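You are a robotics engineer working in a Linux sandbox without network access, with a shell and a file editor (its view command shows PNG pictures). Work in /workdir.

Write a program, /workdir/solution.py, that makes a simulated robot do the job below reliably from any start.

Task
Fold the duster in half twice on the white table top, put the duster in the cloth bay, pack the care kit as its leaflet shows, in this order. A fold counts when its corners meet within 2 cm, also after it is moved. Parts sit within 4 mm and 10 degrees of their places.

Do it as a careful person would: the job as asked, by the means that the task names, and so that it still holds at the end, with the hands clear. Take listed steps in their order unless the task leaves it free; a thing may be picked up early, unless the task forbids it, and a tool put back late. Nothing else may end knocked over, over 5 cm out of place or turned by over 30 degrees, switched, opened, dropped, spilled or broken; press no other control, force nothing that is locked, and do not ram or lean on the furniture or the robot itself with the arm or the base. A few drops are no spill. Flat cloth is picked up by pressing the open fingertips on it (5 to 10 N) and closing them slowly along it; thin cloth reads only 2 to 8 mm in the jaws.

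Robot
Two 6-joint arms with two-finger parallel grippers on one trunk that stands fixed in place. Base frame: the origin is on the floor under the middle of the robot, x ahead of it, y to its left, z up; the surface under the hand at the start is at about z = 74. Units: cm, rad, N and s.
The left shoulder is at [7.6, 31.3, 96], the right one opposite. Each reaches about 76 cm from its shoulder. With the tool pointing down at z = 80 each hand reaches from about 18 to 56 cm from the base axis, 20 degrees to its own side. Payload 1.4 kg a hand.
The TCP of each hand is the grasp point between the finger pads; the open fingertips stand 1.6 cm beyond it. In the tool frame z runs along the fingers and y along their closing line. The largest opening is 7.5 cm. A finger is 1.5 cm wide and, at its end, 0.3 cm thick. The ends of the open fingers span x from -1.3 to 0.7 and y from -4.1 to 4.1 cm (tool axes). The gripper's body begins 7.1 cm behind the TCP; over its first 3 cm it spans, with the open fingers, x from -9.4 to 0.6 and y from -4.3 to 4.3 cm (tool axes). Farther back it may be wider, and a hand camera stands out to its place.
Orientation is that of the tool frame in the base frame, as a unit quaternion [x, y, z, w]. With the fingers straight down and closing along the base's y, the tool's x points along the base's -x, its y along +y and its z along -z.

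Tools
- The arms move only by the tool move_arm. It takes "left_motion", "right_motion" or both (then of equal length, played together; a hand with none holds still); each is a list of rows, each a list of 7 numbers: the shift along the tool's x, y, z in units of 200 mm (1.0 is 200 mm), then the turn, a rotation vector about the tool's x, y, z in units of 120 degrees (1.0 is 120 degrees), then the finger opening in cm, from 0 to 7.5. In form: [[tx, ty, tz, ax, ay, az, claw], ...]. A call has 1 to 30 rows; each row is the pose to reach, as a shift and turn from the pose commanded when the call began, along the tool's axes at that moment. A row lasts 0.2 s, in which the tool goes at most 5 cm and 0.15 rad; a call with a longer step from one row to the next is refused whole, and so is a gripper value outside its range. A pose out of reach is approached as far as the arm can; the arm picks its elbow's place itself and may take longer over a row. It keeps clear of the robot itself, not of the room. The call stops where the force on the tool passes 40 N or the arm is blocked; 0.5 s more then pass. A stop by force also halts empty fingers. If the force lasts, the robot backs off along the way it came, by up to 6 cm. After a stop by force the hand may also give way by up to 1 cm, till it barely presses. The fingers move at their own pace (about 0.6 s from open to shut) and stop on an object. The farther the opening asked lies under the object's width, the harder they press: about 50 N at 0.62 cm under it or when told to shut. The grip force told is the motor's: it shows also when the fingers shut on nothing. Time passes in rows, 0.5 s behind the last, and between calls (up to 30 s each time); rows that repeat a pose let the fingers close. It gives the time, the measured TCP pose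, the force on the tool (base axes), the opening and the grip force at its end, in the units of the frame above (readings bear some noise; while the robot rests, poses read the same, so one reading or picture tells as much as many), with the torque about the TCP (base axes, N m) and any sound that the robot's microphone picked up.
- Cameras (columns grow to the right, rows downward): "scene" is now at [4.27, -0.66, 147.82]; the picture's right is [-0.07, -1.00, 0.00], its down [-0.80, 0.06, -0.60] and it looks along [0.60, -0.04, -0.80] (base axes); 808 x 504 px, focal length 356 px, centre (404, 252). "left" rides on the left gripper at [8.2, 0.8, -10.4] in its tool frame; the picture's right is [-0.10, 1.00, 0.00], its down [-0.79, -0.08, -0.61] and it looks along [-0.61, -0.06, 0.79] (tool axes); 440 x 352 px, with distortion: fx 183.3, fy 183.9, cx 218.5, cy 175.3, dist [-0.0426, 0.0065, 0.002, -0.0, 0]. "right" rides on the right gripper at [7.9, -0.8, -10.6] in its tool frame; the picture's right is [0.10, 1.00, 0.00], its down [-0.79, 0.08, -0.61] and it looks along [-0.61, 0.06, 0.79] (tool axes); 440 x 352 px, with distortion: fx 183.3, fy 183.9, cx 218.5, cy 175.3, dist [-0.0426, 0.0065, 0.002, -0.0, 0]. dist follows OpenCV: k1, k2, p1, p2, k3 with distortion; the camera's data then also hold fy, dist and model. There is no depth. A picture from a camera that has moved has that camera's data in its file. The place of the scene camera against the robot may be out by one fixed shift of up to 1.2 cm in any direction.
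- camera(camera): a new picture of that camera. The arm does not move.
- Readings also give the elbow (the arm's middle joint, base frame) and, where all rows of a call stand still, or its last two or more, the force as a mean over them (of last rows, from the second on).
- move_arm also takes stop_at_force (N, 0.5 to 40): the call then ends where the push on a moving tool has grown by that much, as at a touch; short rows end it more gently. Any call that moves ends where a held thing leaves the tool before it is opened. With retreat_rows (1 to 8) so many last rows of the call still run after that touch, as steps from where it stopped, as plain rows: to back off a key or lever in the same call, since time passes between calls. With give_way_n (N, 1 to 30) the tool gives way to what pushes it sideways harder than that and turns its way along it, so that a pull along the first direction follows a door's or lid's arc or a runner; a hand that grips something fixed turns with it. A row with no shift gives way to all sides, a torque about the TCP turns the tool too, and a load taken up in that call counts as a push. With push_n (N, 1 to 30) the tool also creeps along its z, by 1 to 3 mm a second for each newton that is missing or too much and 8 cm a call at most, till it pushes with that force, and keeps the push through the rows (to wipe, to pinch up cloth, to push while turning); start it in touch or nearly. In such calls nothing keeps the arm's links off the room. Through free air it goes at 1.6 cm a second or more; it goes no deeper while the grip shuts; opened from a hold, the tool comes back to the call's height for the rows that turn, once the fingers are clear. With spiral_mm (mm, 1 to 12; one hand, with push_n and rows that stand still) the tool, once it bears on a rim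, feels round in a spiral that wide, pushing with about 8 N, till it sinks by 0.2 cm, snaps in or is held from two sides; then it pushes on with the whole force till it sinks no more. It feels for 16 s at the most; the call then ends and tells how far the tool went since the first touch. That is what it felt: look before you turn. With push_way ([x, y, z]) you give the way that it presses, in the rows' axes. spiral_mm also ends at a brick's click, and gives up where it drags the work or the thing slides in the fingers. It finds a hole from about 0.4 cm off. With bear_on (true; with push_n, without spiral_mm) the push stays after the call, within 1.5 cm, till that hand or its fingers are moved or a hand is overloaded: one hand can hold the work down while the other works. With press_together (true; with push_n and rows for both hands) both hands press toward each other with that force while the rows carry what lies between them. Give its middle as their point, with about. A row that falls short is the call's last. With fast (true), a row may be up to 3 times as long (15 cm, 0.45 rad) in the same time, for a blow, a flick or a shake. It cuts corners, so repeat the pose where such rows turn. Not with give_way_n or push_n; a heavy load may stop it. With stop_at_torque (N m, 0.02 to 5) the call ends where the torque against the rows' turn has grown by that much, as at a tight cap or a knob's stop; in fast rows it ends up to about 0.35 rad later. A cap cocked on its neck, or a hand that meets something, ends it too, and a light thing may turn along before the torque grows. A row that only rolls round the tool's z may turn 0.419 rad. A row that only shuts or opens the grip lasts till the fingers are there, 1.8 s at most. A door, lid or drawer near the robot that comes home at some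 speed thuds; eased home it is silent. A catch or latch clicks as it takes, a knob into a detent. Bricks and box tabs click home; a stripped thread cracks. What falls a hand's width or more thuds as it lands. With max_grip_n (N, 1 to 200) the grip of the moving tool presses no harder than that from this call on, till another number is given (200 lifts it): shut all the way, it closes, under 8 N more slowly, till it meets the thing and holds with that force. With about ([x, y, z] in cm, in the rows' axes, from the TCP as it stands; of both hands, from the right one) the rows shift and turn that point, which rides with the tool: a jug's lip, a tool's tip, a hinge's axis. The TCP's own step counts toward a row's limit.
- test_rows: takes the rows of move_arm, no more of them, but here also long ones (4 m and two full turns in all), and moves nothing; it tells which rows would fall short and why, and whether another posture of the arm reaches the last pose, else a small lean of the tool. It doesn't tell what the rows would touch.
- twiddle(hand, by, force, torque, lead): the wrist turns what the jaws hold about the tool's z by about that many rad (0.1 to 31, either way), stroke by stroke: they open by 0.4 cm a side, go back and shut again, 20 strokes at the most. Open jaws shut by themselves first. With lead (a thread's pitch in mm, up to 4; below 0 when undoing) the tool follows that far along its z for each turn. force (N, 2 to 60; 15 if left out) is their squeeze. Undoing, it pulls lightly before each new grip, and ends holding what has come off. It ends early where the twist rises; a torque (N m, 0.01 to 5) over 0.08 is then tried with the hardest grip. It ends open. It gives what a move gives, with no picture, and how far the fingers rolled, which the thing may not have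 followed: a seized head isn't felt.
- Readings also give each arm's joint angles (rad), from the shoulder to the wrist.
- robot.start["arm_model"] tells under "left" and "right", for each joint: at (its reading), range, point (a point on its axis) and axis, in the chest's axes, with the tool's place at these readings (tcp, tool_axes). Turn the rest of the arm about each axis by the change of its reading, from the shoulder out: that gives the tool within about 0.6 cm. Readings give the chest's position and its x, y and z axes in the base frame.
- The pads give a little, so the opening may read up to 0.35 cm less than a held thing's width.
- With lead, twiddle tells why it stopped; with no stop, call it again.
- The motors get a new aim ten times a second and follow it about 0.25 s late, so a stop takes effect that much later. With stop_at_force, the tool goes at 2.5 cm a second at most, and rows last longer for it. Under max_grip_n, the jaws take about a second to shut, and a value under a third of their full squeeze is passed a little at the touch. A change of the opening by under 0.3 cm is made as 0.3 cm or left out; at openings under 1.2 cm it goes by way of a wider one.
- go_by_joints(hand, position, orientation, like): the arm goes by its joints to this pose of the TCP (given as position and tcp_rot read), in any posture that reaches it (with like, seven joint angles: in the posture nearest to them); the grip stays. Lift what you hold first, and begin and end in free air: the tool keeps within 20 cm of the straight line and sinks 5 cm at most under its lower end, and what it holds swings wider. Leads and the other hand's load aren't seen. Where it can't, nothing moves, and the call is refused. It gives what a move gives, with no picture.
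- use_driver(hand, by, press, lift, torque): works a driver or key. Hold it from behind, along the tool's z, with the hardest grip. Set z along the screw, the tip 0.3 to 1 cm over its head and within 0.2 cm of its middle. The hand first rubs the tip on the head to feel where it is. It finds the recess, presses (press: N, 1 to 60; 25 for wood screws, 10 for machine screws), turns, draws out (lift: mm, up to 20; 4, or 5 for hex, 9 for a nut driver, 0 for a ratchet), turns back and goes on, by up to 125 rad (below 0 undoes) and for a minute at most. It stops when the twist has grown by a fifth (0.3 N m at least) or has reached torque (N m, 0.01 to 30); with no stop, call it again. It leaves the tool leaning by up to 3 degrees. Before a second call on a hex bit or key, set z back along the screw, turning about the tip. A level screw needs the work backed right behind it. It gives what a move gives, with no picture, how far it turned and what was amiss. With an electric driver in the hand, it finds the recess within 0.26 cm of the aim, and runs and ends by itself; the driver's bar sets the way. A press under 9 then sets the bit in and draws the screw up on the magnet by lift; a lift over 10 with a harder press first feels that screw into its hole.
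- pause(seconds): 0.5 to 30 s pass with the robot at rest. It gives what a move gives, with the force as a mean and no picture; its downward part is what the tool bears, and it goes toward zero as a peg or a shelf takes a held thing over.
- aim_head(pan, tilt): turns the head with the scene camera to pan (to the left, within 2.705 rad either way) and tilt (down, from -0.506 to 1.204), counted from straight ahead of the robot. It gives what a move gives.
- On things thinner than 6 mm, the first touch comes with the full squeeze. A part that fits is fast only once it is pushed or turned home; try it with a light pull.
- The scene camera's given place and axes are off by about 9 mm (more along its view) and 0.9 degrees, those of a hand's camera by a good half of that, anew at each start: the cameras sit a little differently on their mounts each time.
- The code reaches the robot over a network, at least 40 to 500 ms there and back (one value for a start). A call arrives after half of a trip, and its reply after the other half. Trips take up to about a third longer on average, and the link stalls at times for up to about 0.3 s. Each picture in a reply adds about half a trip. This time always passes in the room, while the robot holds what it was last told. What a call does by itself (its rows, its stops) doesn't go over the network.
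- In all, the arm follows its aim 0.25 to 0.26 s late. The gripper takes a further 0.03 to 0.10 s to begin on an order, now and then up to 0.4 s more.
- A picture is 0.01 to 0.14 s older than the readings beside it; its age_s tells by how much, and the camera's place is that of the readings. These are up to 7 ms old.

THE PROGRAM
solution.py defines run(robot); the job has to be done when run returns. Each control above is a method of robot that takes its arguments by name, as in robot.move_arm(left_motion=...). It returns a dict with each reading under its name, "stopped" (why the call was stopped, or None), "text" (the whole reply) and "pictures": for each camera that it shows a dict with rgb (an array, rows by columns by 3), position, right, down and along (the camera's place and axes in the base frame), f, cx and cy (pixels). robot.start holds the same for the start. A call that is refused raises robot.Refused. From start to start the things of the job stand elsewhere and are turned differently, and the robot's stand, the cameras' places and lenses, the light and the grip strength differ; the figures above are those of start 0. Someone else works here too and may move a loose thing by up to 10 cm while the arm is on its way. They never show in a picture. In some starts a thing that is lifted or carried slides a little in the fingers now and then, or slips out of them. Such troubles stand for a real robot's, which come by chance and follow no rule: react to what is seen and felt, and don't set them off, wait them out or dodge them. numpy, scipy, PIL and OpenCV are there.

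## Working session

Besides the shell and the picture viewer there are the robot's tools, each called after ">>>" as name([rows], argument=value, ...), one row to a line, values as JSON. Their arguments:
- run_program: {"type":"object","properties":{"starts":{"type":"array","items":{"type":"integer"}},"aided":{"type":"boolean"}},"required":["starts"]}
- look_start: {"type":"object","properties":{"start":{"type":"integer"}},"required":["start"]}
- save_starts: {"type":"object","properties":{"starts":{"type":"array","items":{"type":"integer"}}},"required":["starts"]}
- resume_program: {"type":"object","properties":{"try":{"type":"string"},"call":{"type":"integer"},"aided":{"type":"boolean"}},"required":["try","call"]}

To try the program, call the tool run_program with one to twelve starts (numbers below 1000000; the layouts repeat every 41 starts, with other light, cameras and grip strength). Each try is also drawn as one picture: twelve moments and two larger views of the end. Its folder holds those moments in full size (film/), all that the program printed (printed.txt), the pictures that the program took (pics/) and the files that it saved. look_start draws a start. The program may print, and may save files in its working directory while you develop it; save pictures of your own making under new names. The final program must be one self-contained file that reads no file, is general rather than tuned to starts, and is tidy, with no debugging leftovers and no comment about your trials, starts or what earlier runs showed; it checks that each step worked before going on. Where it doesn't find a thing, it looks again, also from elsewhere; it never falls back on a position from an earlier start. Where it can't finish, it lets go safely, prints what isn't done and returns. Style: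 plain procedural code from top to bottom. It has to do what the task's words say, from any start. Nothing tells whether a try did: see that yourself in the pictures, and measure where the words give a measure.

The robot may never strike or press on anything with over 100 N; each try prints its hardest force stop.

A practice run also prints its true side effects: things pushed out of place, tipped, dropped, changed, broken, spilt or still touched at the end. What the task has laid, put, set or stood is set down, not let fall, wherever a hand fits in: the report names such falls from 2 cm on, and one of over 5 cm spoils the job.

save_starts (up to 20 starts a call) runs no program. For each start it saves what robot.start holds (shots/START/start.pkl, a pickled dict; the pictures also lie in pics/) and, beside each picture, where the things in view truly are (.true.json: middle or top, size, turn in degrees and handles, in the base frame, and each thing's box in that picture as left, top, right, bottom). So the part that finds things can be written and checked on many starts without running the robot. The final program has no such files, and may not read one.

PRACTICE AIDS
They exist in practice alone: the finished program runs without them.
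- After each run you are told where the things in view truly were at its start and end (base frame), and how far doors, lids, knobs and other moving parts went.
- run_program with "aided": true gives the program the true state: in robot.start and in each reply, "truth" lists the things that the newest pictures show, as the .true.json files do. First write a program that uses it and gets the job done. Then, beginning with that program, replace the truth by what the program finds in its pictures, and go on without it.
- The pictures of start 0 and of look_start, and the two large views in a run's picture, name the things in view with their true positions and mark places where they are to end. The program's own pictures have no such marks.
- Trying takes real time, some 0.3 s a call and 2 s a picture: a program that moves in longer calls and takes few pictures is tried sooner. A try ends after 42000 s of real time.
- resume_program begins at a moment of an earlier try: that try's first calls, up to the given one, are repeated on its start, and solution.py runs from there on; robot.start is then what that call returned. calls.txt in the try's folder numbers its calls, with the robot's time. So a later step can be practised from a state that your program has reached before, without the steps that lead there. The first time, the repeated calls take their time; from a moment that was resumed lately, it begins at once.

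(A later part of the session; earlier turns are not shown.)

```bash
cd /workdir/dev && grep -n "\"share\"\|'share'" *.py | cut -c1-160 | head -20; ls ../runs | grep -E "^0(69|7.|8[0-2])" | tr '\n' ' '; ls ../runs/075_start* | head; grep -h "GOT" -B2 ../runs/0{69,7?,80,81,82}_*/log.txt | grep pinch | cut -c1-170
```

```text
e_cloth_v10.py:298:    inner = R[:, 1] * np.sign(R[:2, 1] @ inward) / 2 * S.get("share", 0)
e_cloth_v14.py:311:        if press([{hand: (S["aim"][hand][0] + at(holds[hand]["still"] * S.get("share", 0.45) * share * opening, -0.04 * (k + 1)),
e_cloth_v9.py:298:    inner = R[:, 1] * np.sign(R[:2, 1] @ inward) / 2 * S.get("share", 0)
n1.py:38:    V = VARIANTS[variant() % len(VARIANTS)]; print('VARIANT', V); S['share'] = 0
n1.py:54:    scoop2({'left': holds['left']} if V['seq'] else holds, V['W'], 6, V['share'], V['bias'], lift=2.5)
n10.py:5:    resume(robot, '082_start7', 'half34'); S['share'] = 0
n11.py:15:    resume(robot, '082_start7', 'half34'); S['share'] = 0
n2.py:47:    scoop2(holds, DEPTH + OUTSIDE, 6, V['share'], V.get('bias', 0), lift=2.5)
n3.py:33:    S['share'] = 0
n4.py:18:    S['share'] = 0
n5.py:16:    S['share'] = 0
n8.py:19:    resume(robot, '082_start7', 'half34'); S['share'] = 0
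n9.py:4:    resume(robot, '082_start7', 'half34'); S['share'] = 0
w3.py:6:    pitch, inset, depth, outside, S['share'] = v = VARIANTS[variant() % len(VARIANTS)]; print('depth', v)
w4.py:7:    S['P'] = VARIANTS[variant() % len(VARIANTS)]; print(S['P']); S['share'] = 0.5
069_start11 070_start11 071_start11 072_start11 073_start0 073_start1 073_start10 073_start12 073_start2 073_start3 073_start4 073_start5 073_start6 073_start7 073_start8 073_start9 074_start11 075_start11 076_start12 076_start13 076_start14 076_start15 076_start16 076_start17 076_start18 076_start2 076_start4 076_start6 076_start7 076_start9 077_start0 077_start10 077_start11 077_start19 077_start21 077_start22 077_start24 077_start25 077_start26 077_start3 077_start5 077_start8 078_start19 079_start19 080_start0 080_start10 080_start11 080_start18 080_start21 080_start22 080_start24 080_start25 080_start26 080_start3 080_start5 080_start8 081_start19 082_start1 082_start12 082_start13 082_start14 082_start15 082_start16 082_start17 082_start2 082_start4 082_start6 082_start7 082_start9 calls.txt
film.png
log.txt
printed.txt
s001_Tloop.png
s002_left_corner.png
s003_right_corner.png
s004_left_hang.png
s005_right_hang.png
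s006_left_hang.png
 635.3    pinch right [34.78 -7.28] down [0.33 0.18 0.2 ] got [2.85 1.07 0.29] gap 0.39 (3, array([5.9, 9.8]))
 570.9    pinch right [ 37.32 -14.19] down [-0.12  0.13  0.16] got [0.98 2.7  0.24] gap 0.4 (2, array([ 5.6, 14. ]))
 532.9    pinch right [39.86 -6.83] down [0.06 0.02 0.12] got [1.88 2.74 0.19] gap 0.27 (3, array([-0.2, -1.1]))
 577.3    pinch right [31.55 -6.25] down [0.14 0.1  0.16] got [2.02 1.82 0.2 ] gap 0.27 (2, array([12.7,  8. ]))
 606.6    pinch right [ 45.15 -10.17] down [ 0.07 -0.    0.06] got [0.25 2.93 0.13] gap 0.24 (1, array([9.1, 5.3]))
 832.2    pinch right [32.41 -4.19] down [0.23 0.19 0.32] got [2.49 1.95 0.42] gap 0.2 (3, array([-2.1,  0.8]))
 568.4    pinch right [ 36.22 -12.5 ] down [0.07 0.18 0.39] got [1.16 2.82 0.36] gap 0.33 (3, array([ 5.9, 12.8]))
 708.0    pinch right [33.34 -4.85] down [ 0.14  0.2  -0.03] got [2.07 2.05 0.08] gap 0.24 (0, array([11.4,  8.7]))
 676.7    pinch right [ 33.93 -11.06] down [0.09 0.28 0.06] got [1.87 2.72 0.12] gap 0.28 (1, array([ 6.5, 12.6]))
 574.5    pinch left [29.93  2.19] down [ 0.35 -0.17 -0.29] got [ 1.98 -0.68 -0.32] gap 0.17 (3, array([-1.5,  0.2]))
 574.5    pinch right [28.61 -8.11] down [0.18 0.25 0.34] got [ 1.82 -0.    0.43] gap 0.21 (3, array([-0.2, 10.3]))
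 546.3    pinch left [31.13  4.55] down [ 0.19 -0.04  0.09] got [ 1.38 -0.95  0.19] gap 0.3 (3, array([-1.2,  2.9]))
 546.3    pinch right [27.18 -4.73] down [0.27 0.32 0.08] got [2.06 1.4  0.2 ] gap 0.33 (3, array([ 2.6, 11.3]))
 648.6    pinch right [29.96 -8.44] down [-0.17  0.14  0.29] got [1.6  1.97 0.16] gap 0.38 (0, array([12.3, 14.2]))
 470.0    pinch left [32.01  5.66] down [ 0.04  0.11 -0.44] got [ 0.82 -0.45 -0.42] gap 0.15 (2, array([-0.7, -0. ]))
 470.0    pinch right [27.37 -3.89] down [ 0.47  0.29 -0.07] got [ 1.1   0.66 -0.02] gap 0.25 (2, array([ 3.5, 10.2]))
 649.8    pinch left [34.34  3.02] down [ 0.18 -0.12  0.12] got [ 0.44 -0.4   0.17] gap 0.21 (3, array([1.1, 1.1]))
 649.8    pinch right [30.77 -4.33] down [0.34 0.26 0.06] got [0.73 0.36 0.12] gap 0.22 (3, array([4.1, 8.5]))
 697.6    pinch left [31.49  1.6 ] down [ 0.41 -0.04  0.12] got [ 1.11 -0.52  0.17] gap 0.27 (2, array([-0.3,  1.8]))
 697.6    pinch right [29.12 -4.69] down [0.23 0.1  0.09] got [0.7  0.31 0.15] gap 0.28 (3, array([4.2, 7. ]))
 782.3    pinch right [39.23 -3.27] down [-0.09  0.1   0.26] got [1.66 1.75 0.3 ] gap 0.18 (2, array([ 8.4, 14.2]))
 791.0    pinch left [31.76  4.77] down [ 0.26 -0.16  0.29] got [ 0.37 -0.33  0.29] gap 0.24 (3, array([1.1, 2. ]))
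 791.0    pinch right [27.23 -4.37] down [0.19 0.38 0.16] got [0.66 0.42 0.22] gap 0.16 (3, array([ 5. , 11.3]))
 874.1    pinch right [ 37.81 -10.28] down [0.18 0.15 0.13] got [0.65 1.19 0.16] gap 0.36 (2, array([ 7. , 15.3]))
 537.6    pinch left [32.09  4.04] down [ 0.17 -0.12 -0.01] got [ 0.86 -0.62  0.02] gap 0.17 (3, array([0.1, 2.5]))
 537.6    pinch right [27.71 -5.15] down [0.27 0.34 0.1 ] got [1.01 0.31 0.21] gap 0.23 (3, array([ 3.6, 12.2]))
 618.6    pinch right [37.51 -3.08] down [0.11 0.19 0.09] got [1.16 1.21 0.08] gap 0.2 (0, array([12.5, 11.9]))
```

```bash
cd /workdir/runs && sed -n '1459,$p' 184_start19/log.txt | grep -v "caddy_from\|servo" | cut -c1-210 | tail -40; ls 184_start19 | grep -i white | tail -12; grep -n "calib\|mount\|fix" 184_start19/log.txt | head
```

```text
3014.4 insert white pitch 0 cost 1.12 [ 36.69 -26.36  77.  ] -90.0 0.0
3018.9 look white 0.62 [ 0.07  0.32 -0.  ] [38.1, -26.1, 77.0]
3020.8 look white 0.57 [-0.09 -0.   -0.  ] [38.1, -26.1, 77.0]
3023.3 gripped right p [ 36.5  -25.98  79.84] aim [ 36.37 -26.07  79.7 ] F [0.7, 0.5, 0.0] T [-0.02, 0.01, -0.02] gap 1.83 52.2 None
3023.3 in hand 0.40 [-0.21 -0.    2.83] [0. 0. 0.] [0. 0. 0.]
3030.1 leans [(-1.0, 0, array([-1, -1])), (-1.0, 1, array([ 1, -1]))]
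3030.1 in hand 0.43 [-0.21 -0.    2.83] [0. 0. 0.] [0. 0. 0.]
3037.6 entered [-1 -1] 1.52 right p [ 23.84 -35.8   82.56] aim [ 23.56 -35.7   81.07] F [-3.7, -2.4, 20.9] T [0.01, 0.17, 0.03] gap 1.83 51.8 None
3038.7 in hand 0.44 [-0.21 -0.    2.83] [ 0.27 -0.02  0.6 ] [ 0.    4.32 -0.08]
3045.2 entered [ 1 -1] 0.98 right p [ 23.28 -35.7   82.59] aim [ 23.59 -35.48  81.59] F [-3.2, -0.8, 15.8] T [-0.15, 0.03, 0.02] gap 1.83 51.7 None
3046.2 in hand 0.47 [ 0.07 -0.02  3.43] [0. 0. 0.] [0. 0. 0.]
3052.5 entered [-1 -1] 0.82 right p [ 22.88 -35.18  82.64] aim [ 23.43 -35.62  81.81] F [-1.7, 0.0, 12.0] T [-0.01, 0.23, 0.03] gap 1.81 52.5 None
3053.4 in hand 0.43 [ 0.07 -0.02  3.43] [ 0.23 -0.02  0.78] [ 0.    0.54 -0.06]
3060.9 entered [ 1 -1] 0.33 right p [ 23.41 -35.65  82.7 ] aim [ 23.59 -35.51  82.34] F [-2.7, -0.8, 6.8] T [-0.01, 0.02, 0.04] gap 1.81 52.4 None
3062.3 home 1.10 right p [ 23.35 -35.61  82.42] aim [ 23.59 -35.51  80.84] F [-5.7, -1.6, 24.5] T [-0.03, 0.15, 0.0] gap 1.81 51.9 None
3064.6 in pocket white 0.42 at -0.30 low 0.42
3069.1 search brown 1 [24.2, -49.6, 77.4]
3076.8 search brown 3 [24.2, -49.6, 77.4]
3083.2 search brown 5 [24.2, -49.6, 77.4]
3093.7 search brown 7 [24.2, -49.6, 77.4]
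3105.9 search brown 9 [24.2, -49.6, 77.4]
3116.0 search brown 11 [24.2, -49.6, 77.4]
3128.6 search brown 13 [24.2, -49.6, 77.4]
3128.6 Not done: packing the part 'brown' (the part 'brown' is not to be found).
3135.9 insert yellow pitch 5 cost 1.29 [ 27.7  -26.65  77.  ] -90.0 0.0
3141.0 look yellow 0.75 [-0.22  0.37 -0.  ] [28.8, -26.4, 77.0]
3143.8 look yellow 0.74 [ 0.12  0.03 -0.  ] [28.8, -26.4, 77.0]
3147.2 gripped right p [ 27.28 -26.36  79.66] aim [ 27.37 -26.13  79.61] F [-0.5, -0.1, -0.9] T [0.01, -0.02, 0.02] gap 1.83 51.9 None
3147.2 in hand 0.48 [-0.12  0.    2.68] [0. 0. 0.] [0. 0. 0.]
3154.8 leans [(-0.6320113207887346, 0, array([-1, -1]))]
3154.8 in hand 0.20 [-0.12  0.    2.68] [0.18 0.02 0.14] [-0.    1.24  0.03]
3162.3 entered [-1 -1] 0.06 right p [ 23.14 -39.06  81.23] aim [ 23.6  -39.33  81.17] F [-2.3, 2.0, 0.9] T [-0.03, -0.02, 0.01] gap 1.81 51.8 None
3163.7 home 0.92 right p [ 23.17 -39.04  81.04] aim [ 23.6  -39.33  79.67] F [-3.0, 3.8, 19.5] T [-0.5, 0.32, -0.05] gap 1.81 51.8 None
3166.0 in pocket yellow 0.42 at 0.30 low 0.42
3170.3 In the cloth bay: nothing. Packed: pot, tin, bottle, cork, black, white, yellow
s479_white_servo.png
s480_white_servo.png
s481_white_servo.png
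s482_white_servo.png
s483_white_servo.png
s484_white_servo.png
s485_white_servo.png
s486_white_servo.png
s487_white_servo.png
s488_white_servo.png
s489_white_servo.png
s490_white_in.png
```

```bash
cd /workdir/dev && cat p8.py; cat sel.py | head -30; ls ../runs/184_start19/*.pkl | grep -v "/o[0-9]" | head -30; ls ../runs/184_start19/pics | tail -3; cat b_cal.py | cut -c1-200
```

```text
import os; os.chdir('/workdir/dev')
for f in('a_core','b_cal','c_see','d_parts'): exec(open(f+'.py').read())
import pickle,glob,json,sys
np.set_printoptions(suppress=True,precision=2,linewidth=200)
TN={'pot':'touch up pot','tin':'green beeswax tin','bottle':'worktop oil bottle','cork':'cork block',**{c:c+' filler stick' for c in ("black", "brown", "yellow", "white")}}
accepted=lambda *a:True
def load(run,tag='survey'):
    S.update(pickle.load(open(f'/workdir/runs/{run}/state_{tag}.pkl','rb')))
def pic(run,n,g=7.5):
    f=glob.glob(f'/workdir/runs/{run}/pics/{n:03d}_*.png')[0]; name=f[:-4].split('_')[-1]
    j=json.load(open(f[:-3]+'json')); j['rgb']=cv2.imread(f)[:,:,::-1].copy()
    return studied(calibrated(dict(camera_of(j),name=name,gap=g)))
"""sel.py regex size run_dir...: montage of the debug pictures whose names match; one row per run."""
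import sys,glob,cv2,numpy as np,os,re
rx,H=re.compile(sys.argv[1]),int(sys.argv[2]); rows=[]
for a in sys.argv[3:]:
    d,*r=a.split(':'); lo,hi=map(int,r) if r else (0,999)
    for dd in sorted(glob.glob('/workdir/runs/'+d)):
        cur=[]
        for f in sorted(glob.glob(dd+'/s[0-9]*.png')):
            b=os.path.basename(f)
            if not (lo<=int(b[1:4])<=hi and rx.search(b)): continue
            im=cv2.imread(f)
            if im.shape[:2]==(352,440) and not os.environ.get('FULL'): im=im[70:330,80:360]
            im=cv2.resize(im,(im.shape[1]*H//im.shape[0],H),interpolation=cv2.INTER_AREA)
            cv2.putText(im,('' if cur else dd.split('start')[-1]+': ')+b[1:-4].lstrip('0'),(2,12),0,0.42,(0,0,255),1)
            if cur and sum(c.shape[1] for c in cur)+im.shape[1]>int(os.environ.get('W',2000)): rows.append(np.hstack(cur)); cur=[]
            cur.append(im)
        if cur: rows.append(np.hstack(cur))
W=max(r.shape[1] for r in rows)
cv2.imwrite('/tmp/m.png',np.vstack([np.pad(r,((0,0),(0,W-r.shape[1]),(0,0))) for r in rows]))
../runs/184_start19/state_edge107.pkl
../runs/184_start19/state_edge26.pkl
../runs/184_start19/state_edge80.pkl
../runs/184_start19/state_packet60.pkl
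../runs/184_start19/state_turned46.pkl
../runs/184_start19/v040_chk1left.pkl
../runs/184_start19/v043_chk1right.pkl
../runs/184_start19/v094_chk1left.pkl
../runs/184_start19/v097_chk1right.pkl
991_right.png
995_right.json
995_right.png


# ---------------------------------------------------------------- calibration

# Poses of the left hand (x, y, z, yaw, pitch, roll) from which it surveys the room; the right hand mirrors them.
SURVEY = [(26, 38, 95, 0.3, 0.0, 0.0), (38, 34, 93, -0.5, 0.15, 0.25), (47, 30, 95, 0.1, 0.55, 0.0),
          (30, 24, 94, 0.6, 0.0, 0.0), (25, 22, 99, -0.3, 0.2, -0.3), (45, 12, 94, -0.45, 0.5, 0.25),
          (32, 10, 94, -1.2, 0.05, 0.0), (34, 8, 93, 0.1, 0.1, -0.25)]
FINGER_POINTS = np.array([[0.72, 3.86, 1.38], [0.72, -3.86, 1.38]])
NO_CHANGE = (np.zeros(3), np.eye(3))


def gripper_silhouette(views):
    """What stays dark in all of a hand's pictures is its own gripper. Gives that mask and the fingertips' pixels."""
    brightest = np.max([view["rgb"].max(2) for view in views], 0)
    fine = cv2.resize(brightest, None, fx=4, fy=4, interpolation=cv2.INTER_CUBIC)
    tips = []
    for guess in project(dict(views[0], pose=S["fix"][views[0]["name"]]["told mount"]), FINGER_POINTS):
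        corner = ((guess + 0.5) * 4).astype(int) - 80
        patch = fine[corner[1]:corner[1] + 190, corner[0]:corner[0] + 160]
        level = (np.percentile(patch, 5) + np.median(patch[:40])) / 2
        _, labels, stats, _ = cv2.connectedComponentsWithStats((patch < level).astype(np.uint8))
        rows, columns = np.nonzero(labels == 1 + np.argmax(stats[1:, cv2.CC_STAT_AREA]))
        tips.append((corner + [columns[rows < rows.min() + 4].mean() + 0.5, rows.min()]) / 4 - 0.5)
    return (brightest < level).astype(np.uint8), np.array(tips)


def features(cam, hidden):
    """The picture's key points as rays with descriptors, and its straight edges as normals of their planes."""
    grey = cv2.cvtColor(cam["rgb"], cv2.COLOR_RGB2GRAY)
    free = 1 - cv2.dilate(hidden, np.ones((15, 15), np.uint8))
    points, marks = cv2.SIFT_create(1500, contrastThreshold=0.015).detectAndCompute(
        np.uint8(np.sqrt(grey / 255) * 255), free)
    ends = cv2.createLineSegmentDetector().detect(grey)[0].reshape(-1, 2, 2)
    ends = ends[(np.linalg.norm(ends[:, 0] - ends[:, 1], axis=1) > 25) & (sample(free, ends.mean(1)) > 0)]
    return {"rays": sights(cam, np.array([point.pt for point in points]) - 0.25),
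            "marks": np.sqrt(marks / marks.sum(1, keepdims=True)),
            "edges": unit(np.cross(sights(cam, ends[:, 0]), sights(cam, ends[:, 1])))}


def matching_rays(a, b, pose_a, pose_b, slack):
    """Pairs of key points that look alike and whose rays meet within slack."""
    rays_a, rays_b, base = a["rays"] @ pose_a[1].T, b["rays"] @ pose_b[1].T, unit(pose_b[0] - pose_a[0])
    meet = (np.abs(unit(np.cross(base, rays_a)) @ rays_b.T) < slack) & \
           ((rays_a @ base)[:, None] > rays_b @ base - slack)
    alike = np.where(meet, a["marks"] @ b["marks"].T, 0)
    i, j = np.arange(len(alike)), alike.argmax(1)
    best, mutual = alike[i, j], alike.argmax(0)[j] == i
    alike[i, j] = 0
    good = mutual & (best > 0.88) & (1 - best < 0.62 * (1 - alike.max(1)))
    return np.stack([a["rays"][i[good]], b["rays"][j[good]]], 1)


def arm_fix(hand, change, lean):
    """Joint offsets, the column's shift and lean, and the tool's offset on the wrist, from 15 and 2 numbers."""
    tilt = rot([*lean, 0])
    return {"joints": change[:6], "base": (BASE[hand] - tilt @ BASE[hand] + change[6:9], tilt),
            "tool": nudged(NO_CHANGE, change[9:15])}


def fit_calibration(views):
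    """Adjusts the arms and the scene camera till all pictures agree and the room's edges are plumb and level."""
    arm = [0.012, 0.012, 0.004, 0.03, 0.03, 0.04, 0.8, 0.25, 0.1] + [0.05] * 3 + [0.006] * 3
    backlash = [0.0025, 0.0008, 0.0008, 0.0014, 0.002, 0.002]
    spread = np.array(2 * arm + [0.015] * 2 + [1.0] * 3 + [0.02] * 3 + len(views) * backlash)
    found = [features(view, S["own gripper"].get(view["name"], 0 * view["rgb"][..., 0])) for view in views]
    joints = [view["name"] in SIDE and joints_for(
        view["name"], *chain(view["pose"], inverse(S["fix"][view["name"]]["told mount"]))) for view in views]

    def fixes(x):
        return {"left": arm_fix("left", x[:15], x[30:32]), "right": arm_fix("right", x[15:30], x[30:32])}

    def poses(x):
        result, fix = [], fixes(x)
        for view, q, play_now in zip(views, joints, x[38:].reshape(-1, 6)):
            name = view["name"]
            if name == "scene":
                result.append(nudged(view["pose"], x[32:38]))
            else:
                wrist = chain(fix[name]["base"], pose_for(name, q + fix[name]["joints"] + play_now))
                result.append(chain(chain(wrist, fix[name]["tool"]), S["fix"][name]["mount"]))
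        return result

    def errors(x):
        p, R = (np.array(part) for part in zip(*poses(x)))
        a, b = np.einsum("nkij,nkj->kni", R[pairs], rays)
        base = p[pairs[:, 1]] - p[pairs[:, 0]]
        miss = (np.cross(base, a) * b).sum(1) / np.linalg.norm(np.hstack([np.cross(base, a), np.cross(base, b)]), axis=1)
        return np.concatenate([miss, (R[edge_view, edge_axis] * edges).sum(1)])

    x = np.zeros(len(spread))
    for slack, edge_slack, scales in ((0.13, 0.0, (0.05, 0.02, 0.008)), (0.03, 0.03, (0.01, 0.005)),
                                      (0.012, 0.012, (0.004, 0.004))):
        now = poses(x)
        matches = {(i, j): matching_rays(found[i], found[j], now[i], now[j], slack)
                   for i in range(len(views)) for j in range(i)}
        matches = {pair: both for pair, both in matches.items() if len(both) >= 4}
        pairs = np.array([pair for pair, both in matches.items() for _ in both])
        rays = np.vstack(list(matches.values()))
        edge_view = np.concatenate([np.full(len(one["edges"]), i) for i, one in enumerate(found)])
        edges = np.vstack([one["edges"] for one in found])
        off_axis = np.abs(np.vstack([one["edges"] @ pose[1].T for one, pose in zip(found, now)]))
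        straight_ones = off_axis.min(1) < edge_slack
        edge_view, edges, edge_axis = edge_view[straight_ones], edges[straight_ones], off_axis.argmin(1)[straight_ones]
        x = robust_fit(errors, x, spread, scales)
    for hand, fix in fixes(x).items():
        S["fix"][hand].update(fix)
    S["fix"]["scene"] = x[32:38]
    S["dev x"] = x  # DEV
    return int((np.abs(errors(x)[:len(pairs)]) < 0.005).sum())


def fit_mount(hand, views, tools):
    """Finds how the camera sits on the gripper from where the fingertips show in its pictures."""
    told = [chain(inverse(held_at), view["pose"]) for view, held_at in zip(views, tools)]
    told = (np.mean([p for p, _ in told], 0), Rotation.from_matrix([R for _, R in told]).mean().as_matrix())
    S["fix"][hand]["told mount"] = told
    S["own gripper"][hand], tips = gripper_silhouette(views)
    change = robust_fit(lambda x: (project(dict(views[0], pose=nudged(told, x)), FINGER_POINTS) - tips).ravel(),
                        np.zeros(6), [0.4] * 3 + [0.005] * 3, (5, 1, 0.3))
    S["fix"][hand]["mount"] = nudged(told, change)
    S["dev mount " + hand] = change  # DEV


def calibrate():
    """Surveys the room with all three cameras and works out the arms' and cameras' errors. Gives the pictures."""
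    S["grip"] = {hand: OPEN for hand in SIDE}
    park("left", "right")
    note(S["robot"].aim_head(pan=0.0, tilt=1.03))
    views, tools = [raw_picture("scene")], {hand: [] for hand in SIDE}
    for both in zip(SURVEY, SURVEY[::-1]):
        travel({hand: [(np.array([x, y * SIDE[hand], z], float), tool(yaw * SIDE[hand], pitch, roll * SIDE[hand]))]
                for hand, (x, y, z, yaw, pitch, roll) in zip(SIDE, both)})
        note(S["robot"].pause(seconds=0.5))
        for hand in SIDE:
            views.append(raw_picture(hand))
            tools[hand].append(S["read"][hand])
    park("left", "right")
    for hand in SIDE:
        fit_mount(hand, [view for view in views if view["name"] == hand], tools[hand])
    if fit_calibration(views) < 250:
        raise Failed("the cameras' pictures could not be brought to agree")
    note(S["last"])
    for hand in SIDE:
        S["aim"][hand] = true_pose(hand, S["sent"][hand])
    return [calibrated(view) for view in views]


def begin(robot):
    S.clear()
    S.update(robot=robot, read={}, pose={}, sent={}, aim={}, grip={hand: OPEN for hand in SIDE},
             fix={hand: arm_fix(hand, np.zeros(15), np.zeros(2)) for hand in SIDE})
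    S["own gripper"] = {}
    note(robot.start)
    resync("left", "right")
```

View /workdir/runs/184_start19/s479_white_servo.png

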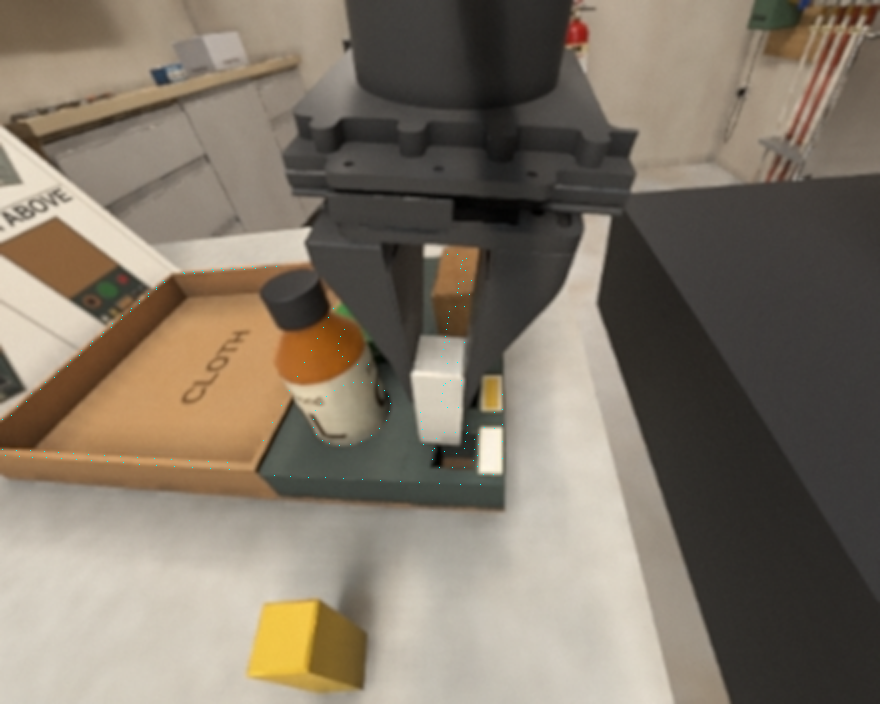

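```bash
cd /workdir/runs/184_start19 && ls | grep white_servo | head -3; python3 -c "
import cv2,numpy as np,glob
fs=sorted(glob.glob('s*white_servo.png'))
fs=[fs[2],fs[5],fs[-12]]+sorted(glob.glob('s*yellow_servo.png'))[2:3]
cv2.imwrite('/tmp/m.png',np.hstack([cv2.resize(cv2.imread(f)[290:520,370:530],None,fx=3,fy=3,interpolation=cv2.INTER_NEAREST) for f in fs]))"; cd ../../dev; sed -n 1,304p c_see.py | cut -c1-200
```

```text
s370_white_servo.png
s371_white_servo.png
s372_white_servo.png


# ---------------------------------------------------------------- shapes

# Colours against the table's white: log red/green, log green/blue and log brightness, then their tolerances.
COLOURS = {"red": (0.95, 0.05, -0.9, 0.25, 0.12, 0.6), "green": (-0.52, 0.45, -0.9, 0.2, 0.18, 0.6),
           "amber": (0.46, 0.52, -1.0, 0.11, 0.14, 0.5), "cork": (0.245, 0.375, -0.45, 0.06, 0.08, 0.5),
           "brown": (0.29, 0.19, -1.15, 0.09, 0.08, 0.4), "black": (0.0, -0.03, -1.35, 0.07, 0.08, 0.35),
           "yellow": (0.19, 0.87, -0.5, 0.08, 0.2, 0.6), "cream": (0.07, 0.15, -0.5, 0.07, 0.09, 0.5),
           "white": (0.0, 0.025, -0.15, 0.06, 0.06, 0.55), "foam": (-0.15, 0.08, -1.2, 0.1, 0.1, 0.45),
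           "card": (0.3, 0.35, -0.6, 0.1, 0.12, 0.6)}

# Along a finger: z, the x of its back and its thickness, in tool axes.
FINGER = [(1.6, -0.9, 0.25), (0.0, -2.0, 0.45), (-1.0, -2.6, 0.65), (-2.0, -3.3, 1.1), (-3.0, -4.0, 1.55),
          (-4.0, -4.7, 1.95), (-5.0, -5.5, 2.3), (-6.0, -6.3, 2.7), (-7.0, -7.0, 3.0)]


def shape_of(size, is_round, edges, skin):
    """edges: (point, direction, normal, other normal, is a crease); skin: (point, normal, colour)."""
    return {"size": np.array(size), "round": is_round, "edges": [np.array(column) for column in zip(*edges)],
            "skin": [np.array(column) for column in zip(*skin)]}


def box_shape(size, colour):
    half, axes, edges, skin = np.array(size) / 2, np.eye(3), [], []
    for i, j, k in ((0, 1, 2), (1, 2, 0), (2, 0, 1)):
        count = max(3, round(size[i] * 1.2))
        for a in (1, -1):
            for b in (1, -1):
                edges += [(half * (a * axes[j] + b * axes[k] + t * axes[i]), axes[i], a * axes[j], b * axes[k], True)
                          for t in np.linspace(-1, 1, 2 * count + 1)[1::2] * 0.9]
                skin += [(half * (a * axes[i] + 0.45 * b * axes[j] + t * axes[k]), a * axes[i], colour)
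                         for t in (-0.5, 0.5)]
    return shape_of(size, False, edges, skin)


def round_shape(sections):
    """A body of revolution from (lower z, its radius, upper z, its radius, colour), bottom first."""
    height, width, edges, skin = sections[-1][2], 2 * max(section[1] for section in sections), [], []
    for n in range(24):
        out, before, after = (at(heading((n + d) * math.pi / 12), 0) for d in (0, -0.5, 0.5))
        for k, (z0, r0, z1, r1, colour) in enumerate(sections):
            low, high = out * r0 + UP * (z0 - height / 2), out * r1 + UP * (z1 - height / 2)
            slope = UP * (r0 - r1) / (z1 - z0)
            count = max(2, round((z1 - z0) * 1.2))
            edges += [(low + (high - low) * t, unit(high - low), before + slope, after + slope, False)
                      for t in np.linspace(0, 1, 2 * count + 1)[1::2]]
            if k == 0 or colour != sections[k - 1][4]:
                edges.append((low, np.cross(UP, out), out, -UP if k == 0 else out, True))
            if n % 3 == 0:
                skin.append(((low + high) / 2, unit(out + slope), colour))
        edges.append((high, np.cross(UP, out), out, UP, True))
        if n % 4 == 0:
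            skin.append((high - out * r1 / 2, UP, colour))
    return shape_of((width, width, height), True, edges, skin)


# The kit's parts in the leaflet's order, with the frame at their middle and z along their upright axis.
PARTS = {"pot": round_shape([(0, 1.6, 3.9, 1.6, "white"), (4.0, 1.47, 5.8, 1.47, "red")]),
         "tin": round_shape([(0, 2.87, 4.6, 2.9, "green")]),
         "bottle": round_shape([(0, 2.17, 2.0, 2.17, "amber"), (2.0, 2.18, 7.3, 2.18, "cream"),
                                (7.3, 2.25, 9.6, 1.05, "amber"), (9.65, 1.22, 11.2, 1.22, "black")]),
         "cork": box_shape((5.7, 2.7, 7.5), "cork"),
         **{colour: box_shape((1.9, 1.9, 6.0), colour) for colour in ("black", "brown", "yellow", "white")}}
STICKS = ("black", "brown", "yellow", "white")

# The caddy, with its frame on the table under its middle and x towards the cloth bay.
FOAM_Z, RIM_Z, FLOOR_Z = 3.05, 3.4, 0.4
CADDY_HALF, BAY_X, BAY_HALF = np.array([17.35, 11.0]), 6.35, 10.6
ROUND_POCKETS = {"bottle": (-8.7, 6.8, 2.3), "tin": (-8.7, 0.0, 3.0), "pot": (-8.7, -6.8, 1.7)}
FRONT_ROW_X, STICK_POCKETS_Y, LABEL_X = -14.93, (9.15, 5.45, -5.45, -9.15), -16.69


def level_edges(x, y, half_x, half_y, z, spacing, sides=(0, 1, 2, 3)):
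    """Edge points round a level rectangle; its sides are counted from the far one to the left."""
    edges = []
    for side in sides:
        out = at(heading(side * math.pi / 2), 0)
        along = np.cross(UP, out)
        count = max(2, round(2 * (half_x if side % 2 else half_y) / spacing))
        edges += [([x, y, z] + (out + t * along) * [half_x, half_y, 0], along, UP, UP, True)
                  for t in np.linspace(-1, 1, 2 * count + 1)[1::2] * 0.92]
    return edges


def caddy_shape():
    edges, skin = level_edges(FRONT_ROW_X, 0, 1.41, 2.96, FOAM_Z, 0.7), []
    for x, y, radius in ROUND_POCKETS.values():
        for out in (at(heading(n * math.pi / 12), 0) for n in range(24)):
            edges.append(([x, y, FOAM_Z] + out * radius, np.cross(UP, out), UP, UP, True))
    for y in STICK_POCKETS_Y:
        edges += level_edges(FRONT_ROW_X, y, 1.01, 1.01, FOAM_Z, 0.65)
        edges += level_edges(LABEL_X, y, 0.55, 1.33, FOAM_Z, 0.65, (0, 1, 3))
    edges += level_edges(BAY_X, 0, 11.0, 11.0, RIM_Z, 1.3, (0, 1, 3))
    edges += level_edges(BAY_X, 0, BAY_HALF, BAY_HALF, RIM_Z, 1.3)
    edges += level_edges(-11.0, 0, 6.35, 11.0, FOAM_Z, 1.1, (1, 2, 3))
    for y in np.linspace(-10, 10, 7):
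        skin += [([x, y, FOAM_Z], UP, "foam") for x in (-5.2, -12.3, -13.2)]
        skin += [([x, y, RIM_Z], UP, "card") for x in (-3.5, 6.0, 16.0)]
    return shape_of((34.7, 22.0, RIM_Z), False, edges, skin)


CADDY = caddy_shape()
TABLE_HALF = np.array([35.0, 60.2])
TABLE = shape_of((*2 * TABLE_HALF, 0), False, level_edges(0, 0, *TABLE_HALF, 0, 2.0, (0, 1, 3)),
                 [([x, y, 0], UP, "white") for x in (-15, 10, 31) for y in (-56, 25, 56)])


def finger_points(opening, side):
    return np.array([[x, side * (opening / 2 + y), z] for z, back, thick in FINGER
                     for x in np.linspace(0.7, back, 4) for y in (0, thick)])


# ---------------------------------------------------------------- seeing things

def studied(cam):
    """Adds to a picture what the searches need: what the robot itself hides, its colours and its edges."""
    rgb = cam["rgb"]
    pixels = np.dstack(np.meshgrid(np.arange(1.5, rgb.shape[1], 4), np.arange(1.5, rgb.shape[0], 4)))
    on_plate = np.zeros(pixels.shape[:2], bool)
    for level in PLATE[2] + np.array([0.2, -4.0, -8.0]):
        x, y, _ = np.moveaxis(on_plane(cam, pixels, level), -1, 0)
        on_plate |= (x < PLATE[0] + 1.2) & (np.abs(y) < PLATE[1]) & (cam["pose"][0][2] > level)
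    hidden = cv2.resize(np.uint8(on_plate), rgb.shape[1::-1])
    if cam["name"] in SIDE:
        mounted = dict(cam, pose=S["fix"][cam["name"]]["mount"])
        below = int(project(mounted, [0.7, 0, -5.5])[1])
        hidden[below:] |= S["own gripper"][cam["name"]][below:]
        for side in (1, -1):
            cv2.fillPoly(hidden, [cv2.convexHull(np.int32(project(mounted, finger_points(cam["gap"], side)) + 0.5))], 1)
        hidden = cv2.dilate(hidden, np.ones((7, 7), np.uint8))
    table = np.stack(np.meshgrid(np.arange(20.0, 75, 1.5), np.arange(-65.0, 45, 1.5), TABLE_Z), -1).reshape(-1, 3)
    seen = sample(rgb * (1 - hidden[..., None]), project(cam, table), 0).astype(float)
    seen = seen[(seen.min(1) > 0.68 * seen.max(1)) & (seen.min(1) > 0.6 * np.percentile(seen.min(1), 99))]
    logs = np.log((rgb + 6.0) / ((np.median(seen, 0) if len(seen) > 8 else np.full(3, 165.0)) + 6)).astype(np.float32)
    root = np.sqrt(rgb.astype(np.float32) + 4)
    soft = cv2.GaussianBlur(root, (0, 0), 0.9)
    across, down = cv2.Sobel(soft, -1, 1, 0, scale=1 / 8), cv2.Sobel(soft, -1, 0, 1, scale=1 / 8)
    return dict(cam, free=1 - hidden, root=root, likeness={},
                tones=np.dstack([logs[..., 0] - logs[..., 1], logs[..., 1] - logs[..., 2], logs.mean(2)]),
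                slopes=np.dstack([(across ** 2).sum(2), (across * down).sum(2), (down ** 2).sum(2)]))


def look(name):
    return studied(picture(name))


def likeness(view, colour):
    """For each pixel, from 0 to 1, how well it has this colour."""
    if colour not in view["likeness"]:
        centre, tolerance = np.float32(COLOURS[colour]).reshape(2, 3)
        view["likeness"][colour] = np.exp(-0.5 * (((view["tones"] - centre) / tolerance) ** 2).sum(2))
    return view["likeness"][colour]


def edges_seen(shape, view, places, R):
    """For the shape at each of the places: its edge points, their pixels and normals, and which of them show."""
    points, directions, normals, others, crease = shape["edges"]
    points = places[:, None] + points @ R.T
    to_camera = view["pose"][0] - points
    first, second = ((to_camera * (n @ R.T)).sum(-1) > 0 for n in (normals, others))
    pixels = project(view, points)
    along = unit(project(view, points + 0.05 * directions @ R.T) - pixels)
    shows = ((first != second) | (first & crease)) & (sample(view["free"], pixels, 0) > 0)
    return points, pixels, along[..., ::-1] * [-1, 1], shows


def support(shape, views, places, R, shaded=False):
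    """For each of the places, from 0 to 1, how well the pictures show the shape's edges and colours there.
    In the shade of a hand, colours count for little."""
    sums = np.zeros((4, len(places)))
    for view in views:
        _, pixels, normals, shows = edges_seen(shape, view, places, R)
        slopes, nx, ny = sample(view["slopes"], pixels), normals[..., 0], normals[..., 1]
        square = slopes[..., 0] * nx * nx + 2 * slopes[..., 1] * nx * ny + slopes[..., 2] * ny * ny
        total = slopes[..., 0] + slopes[..., 2]
        sums[:2] += [(shows * (square / (total + 0.015)) ** 3).sum(1), shows.sum(1)]
        points, normals, colours = shape["skin"]
        points = places[:, None] + points @ R.T
        pixels = project(view, points)
        shows = ((unit(view["pose"][0] - points) * (normals @ R.T)).sum(-1) > 0.2) & (sample(view["free"], pixels, 0) > 0)
        for colour in set(colours):
            some = colours == colour
            sums[2] += (sample(likeness(view, colour), pixels[:, some]) * shows[:, some]).sum(1)
        sums[3] += shows.sum(1)
    return sums[0] / (sums[1] + 5) * np.minimum(1, 0.75 * shaded + sums[2] / (sums[3] + 1) / 0.5)


def nearest_edges(view, pixels, normals, reach):
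    """Looks along each normal for the picture's edge; gives its pixel and whether there is one."""
    steps = np.arange(-reach - 1, reach + 1.01, 0.5)
    lines = pixels[:, None] + steps[:, None] * normals[:, None]
    profile = sum(sample(view["root"], lines + k * normals[:, None, ::-1] * [1, -1]) for k in (-1, 0, 1)) / 3
    slope, steps = np.linalg.norm(profile[:, 2:] - profile[:, :-2], axis=2), steps[1:-1]
    peaks = (slope[:, 1:-1] >= slope[:, 2:]) & (slope[:, 1:-1] >= slope[:, :-2])
    best = np.argmax(peaks * np.sqrt(slope[:, 1:-1]) * np.exp(-0.5 * (steps[1:-1] / reach) ** 2), 1) + 1
    before, top, after = (slope[np.arange(len(best)), best + k] for k in (-1, 0, 1))
    offset = steps[best] + 0.25 * np.clip((before - after) / np.minimum(before - 2 * top + after, -1e-6), -1, 1)
    return pixels + offset[:, None] * normals, (top > 0.15) & peaks.any(1)


def fit_pose(shape, views, pose, spread, reaches=(5, 3, 2, 1.5)):
    """Shifts and turns the pose, by about spread (x, y, z and three turns), till the shape's edges fit."""
    change = np.zeros(6)
    for reach in reaches:
        p, R = nudged(pose, change)
        targets = []
        for view in views:
            _, pixels, normals, shows = (a[0] for a in edges_seen(shape, view, p[None], R))
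            if shows.sum() > 5:
                found, good = nearest_edges(view, pixels[shows], normals[shows], reach)
                targets.append((view, shape["edges"][0][shows][good], found[good], normals[shows][good]))

        def errors(x):
            place, axes = nudged(pose, x)
            return np.concatenate([((project(view, place + points @ axes.T) - found) * normals).sum(1)
                                   for view, points, found, normals in targets])

        if targets:
            change = robust_fit(errors, change, np.maximum(spread, 1e-5), (reach / 3,))
    return nudged(pose, change)


def grid(low, high, step):
    return np.stack(np.meshgrid(*(np.arange(a, b + 1e-6, step) for a, b in zip(low, high))), -1).reshape(-1, 2)


def best_pose(shape, views, spots, z, turns, shaded=False):
    """Tries the shape at these spots in each of the turns and polishes the best. Gives its support and pose."""
    places = np.column_stack([spots, np.full(len(spots), z)])
    scores = np.array([support(shape, views, places, R, shaded) for R in turns])
    best = (0.0, None)
    for index in np.argsort(-scores, axis=None)[:4]:
        turn, place = divmod(index, len(spots))
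        upright = shape["round"] and turns[turn][2, 2] > 0.5
        p, R = fit_pose(shape, views, (places[place], turns[turn]), [1, 1, 0, 0, 0, 0 if upright else 0.3], (3, 2, 1.5))
        best = max(best, (float(support(shape, views, p[None], R, shaded)[0]), (p, R)), key=lambda pair: pair[0])
    return best


def upper_part(shape, low):
    """The shape without what lies below low in its own frame."""
    return dict(shape, **{key: [column[shape[key][0][:, 2] > low] for column in shape[key]] for key in ("edges", "skin")})


def stances(name, fallen):
    """The ways in which a part can rest on the table: the height of its middle, and its axes at all headings."""
    shape = PARTS[name]
    if not fallen:
        period = math.pi if name == "cork" else math.pi / 2
        yaws = [0.0] if shape["round"] else np.arange(0, period, math.pi / 10)
        return [(shape["size"][2] / 2, [rot([0, 0, yaw]) for yaw in yaws])]
    yaws = np.arange(0, 2 * math.pi if shape["round"] else math.pi, math.pi / 12)
    return [(shape["size"][down] / 2, [rot([0, 0, yaw]) @ rot(math.pi / 2 * np.eye(3)[1 - down]) for yaw in yaws])
            for down in ((0, 1) if name == "cork" else (0,))]


def colour_votes(colour, views, spots, heights):
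    """How much the pictures show this colour, and not a wide patch of it, at these levels over each spot."""
    votes, seen = np.zeros(len(spots)), np.ones(len(spots))
    for view in views:
        like = likeness(view, colour)
        if colour == "white":
            light = view["tones"][..., 2]
            around = cv2.medianBlur(np.uint8(np.clip(128 + 100 * light, 0, 255)), 31) / np.float32(100) - 1.28
            like = like * cv2.GaussianBlur(np.minimum(np.abs(light - around), 0.15), (0, 0), 2)
        like = like - 0.8 * cv2.blur(like, (41, 41))
        for height in heights:
            pixels = project(view, np.column_stack([spots, np.full(len(spots), height)]))
            free = sample(view["free"], pixels, 0)
            votes += free * sample(like, pixels)
            seen += free
    return votes / seen


def find_part(name, views, spots, level, fallen):
    """The best pose of the part resting on this level at one of the spots, with its support."""
    best, colour = (0.0, None), {"pot": "red", "tin": "green", "bottle": "amber"}.get(name, name)
    for half, turns in stances(name, fallen):
        heights = {"pot": [4.6, 5.6], "bottle": [6.3, 7.3]}.get(name, [0.4 * half, half, 1.9 * half])
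        votes = colour_votes(colour, views, spots, level + np.array([half] if fallen else heights))
        if fallen and name in ("pot", "bottle"):
            votes = np.max([colour_votes(colour, views, spots + (2.0 if name == "pot" else 2.8) * heading(angle),
                                         [level + half]) for angle in np.arange(8) * math.pi / 4], 0)
        elif name == "bottle":
            votes = np.minimum(votes, colour_votes("black", views, spots, [level + 10.2, level + 11.2])) + 0.1 * votes
        tried = spots[np.argsort(-votes)[:(400 if name in ("white", "bottle") else 120) * (3 if fallen else 1)]]
        best = max(best, best_pose(PARTS[name], views, tried, level + half, turns), key=lambda pair: pair[0])
    return best


def find_caddy(views):
    """The caddy's pose and its support; its dark foam and its card bay tell where to try it."""
    spots = grid((18, -75), (80, 20), 1.5)
    points, _, colours = CADDY["skin"]
    best = (-1.0, None, None)
    for yaw in np.arange(-0.6, 0.61, 0.1):
        places = np.column_stack([spots, np.full(len(spots), TABLE_Z)])[:, None] + points @ rot([0, 0, yaw]).T
        votes = sum(sample(likeness(view, colour), project(view, places[:, colours == colour]), 0).sum(1)
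                    for view in views for colour in set(colours))
        best = max(best, (votes.max(), spots[votes.argmax()], yaw), key=lambda entry: entry[0])
    _, spot, yaw = best
    return best_pose(CADDY, views, grid(spot - 2.4, spot + 2.4, 0.4), TABLE_Z,
                     [rot([0, 0, yaw + turn]) for turn in np.arange(-0.12, 0.121, 0.03)])
```

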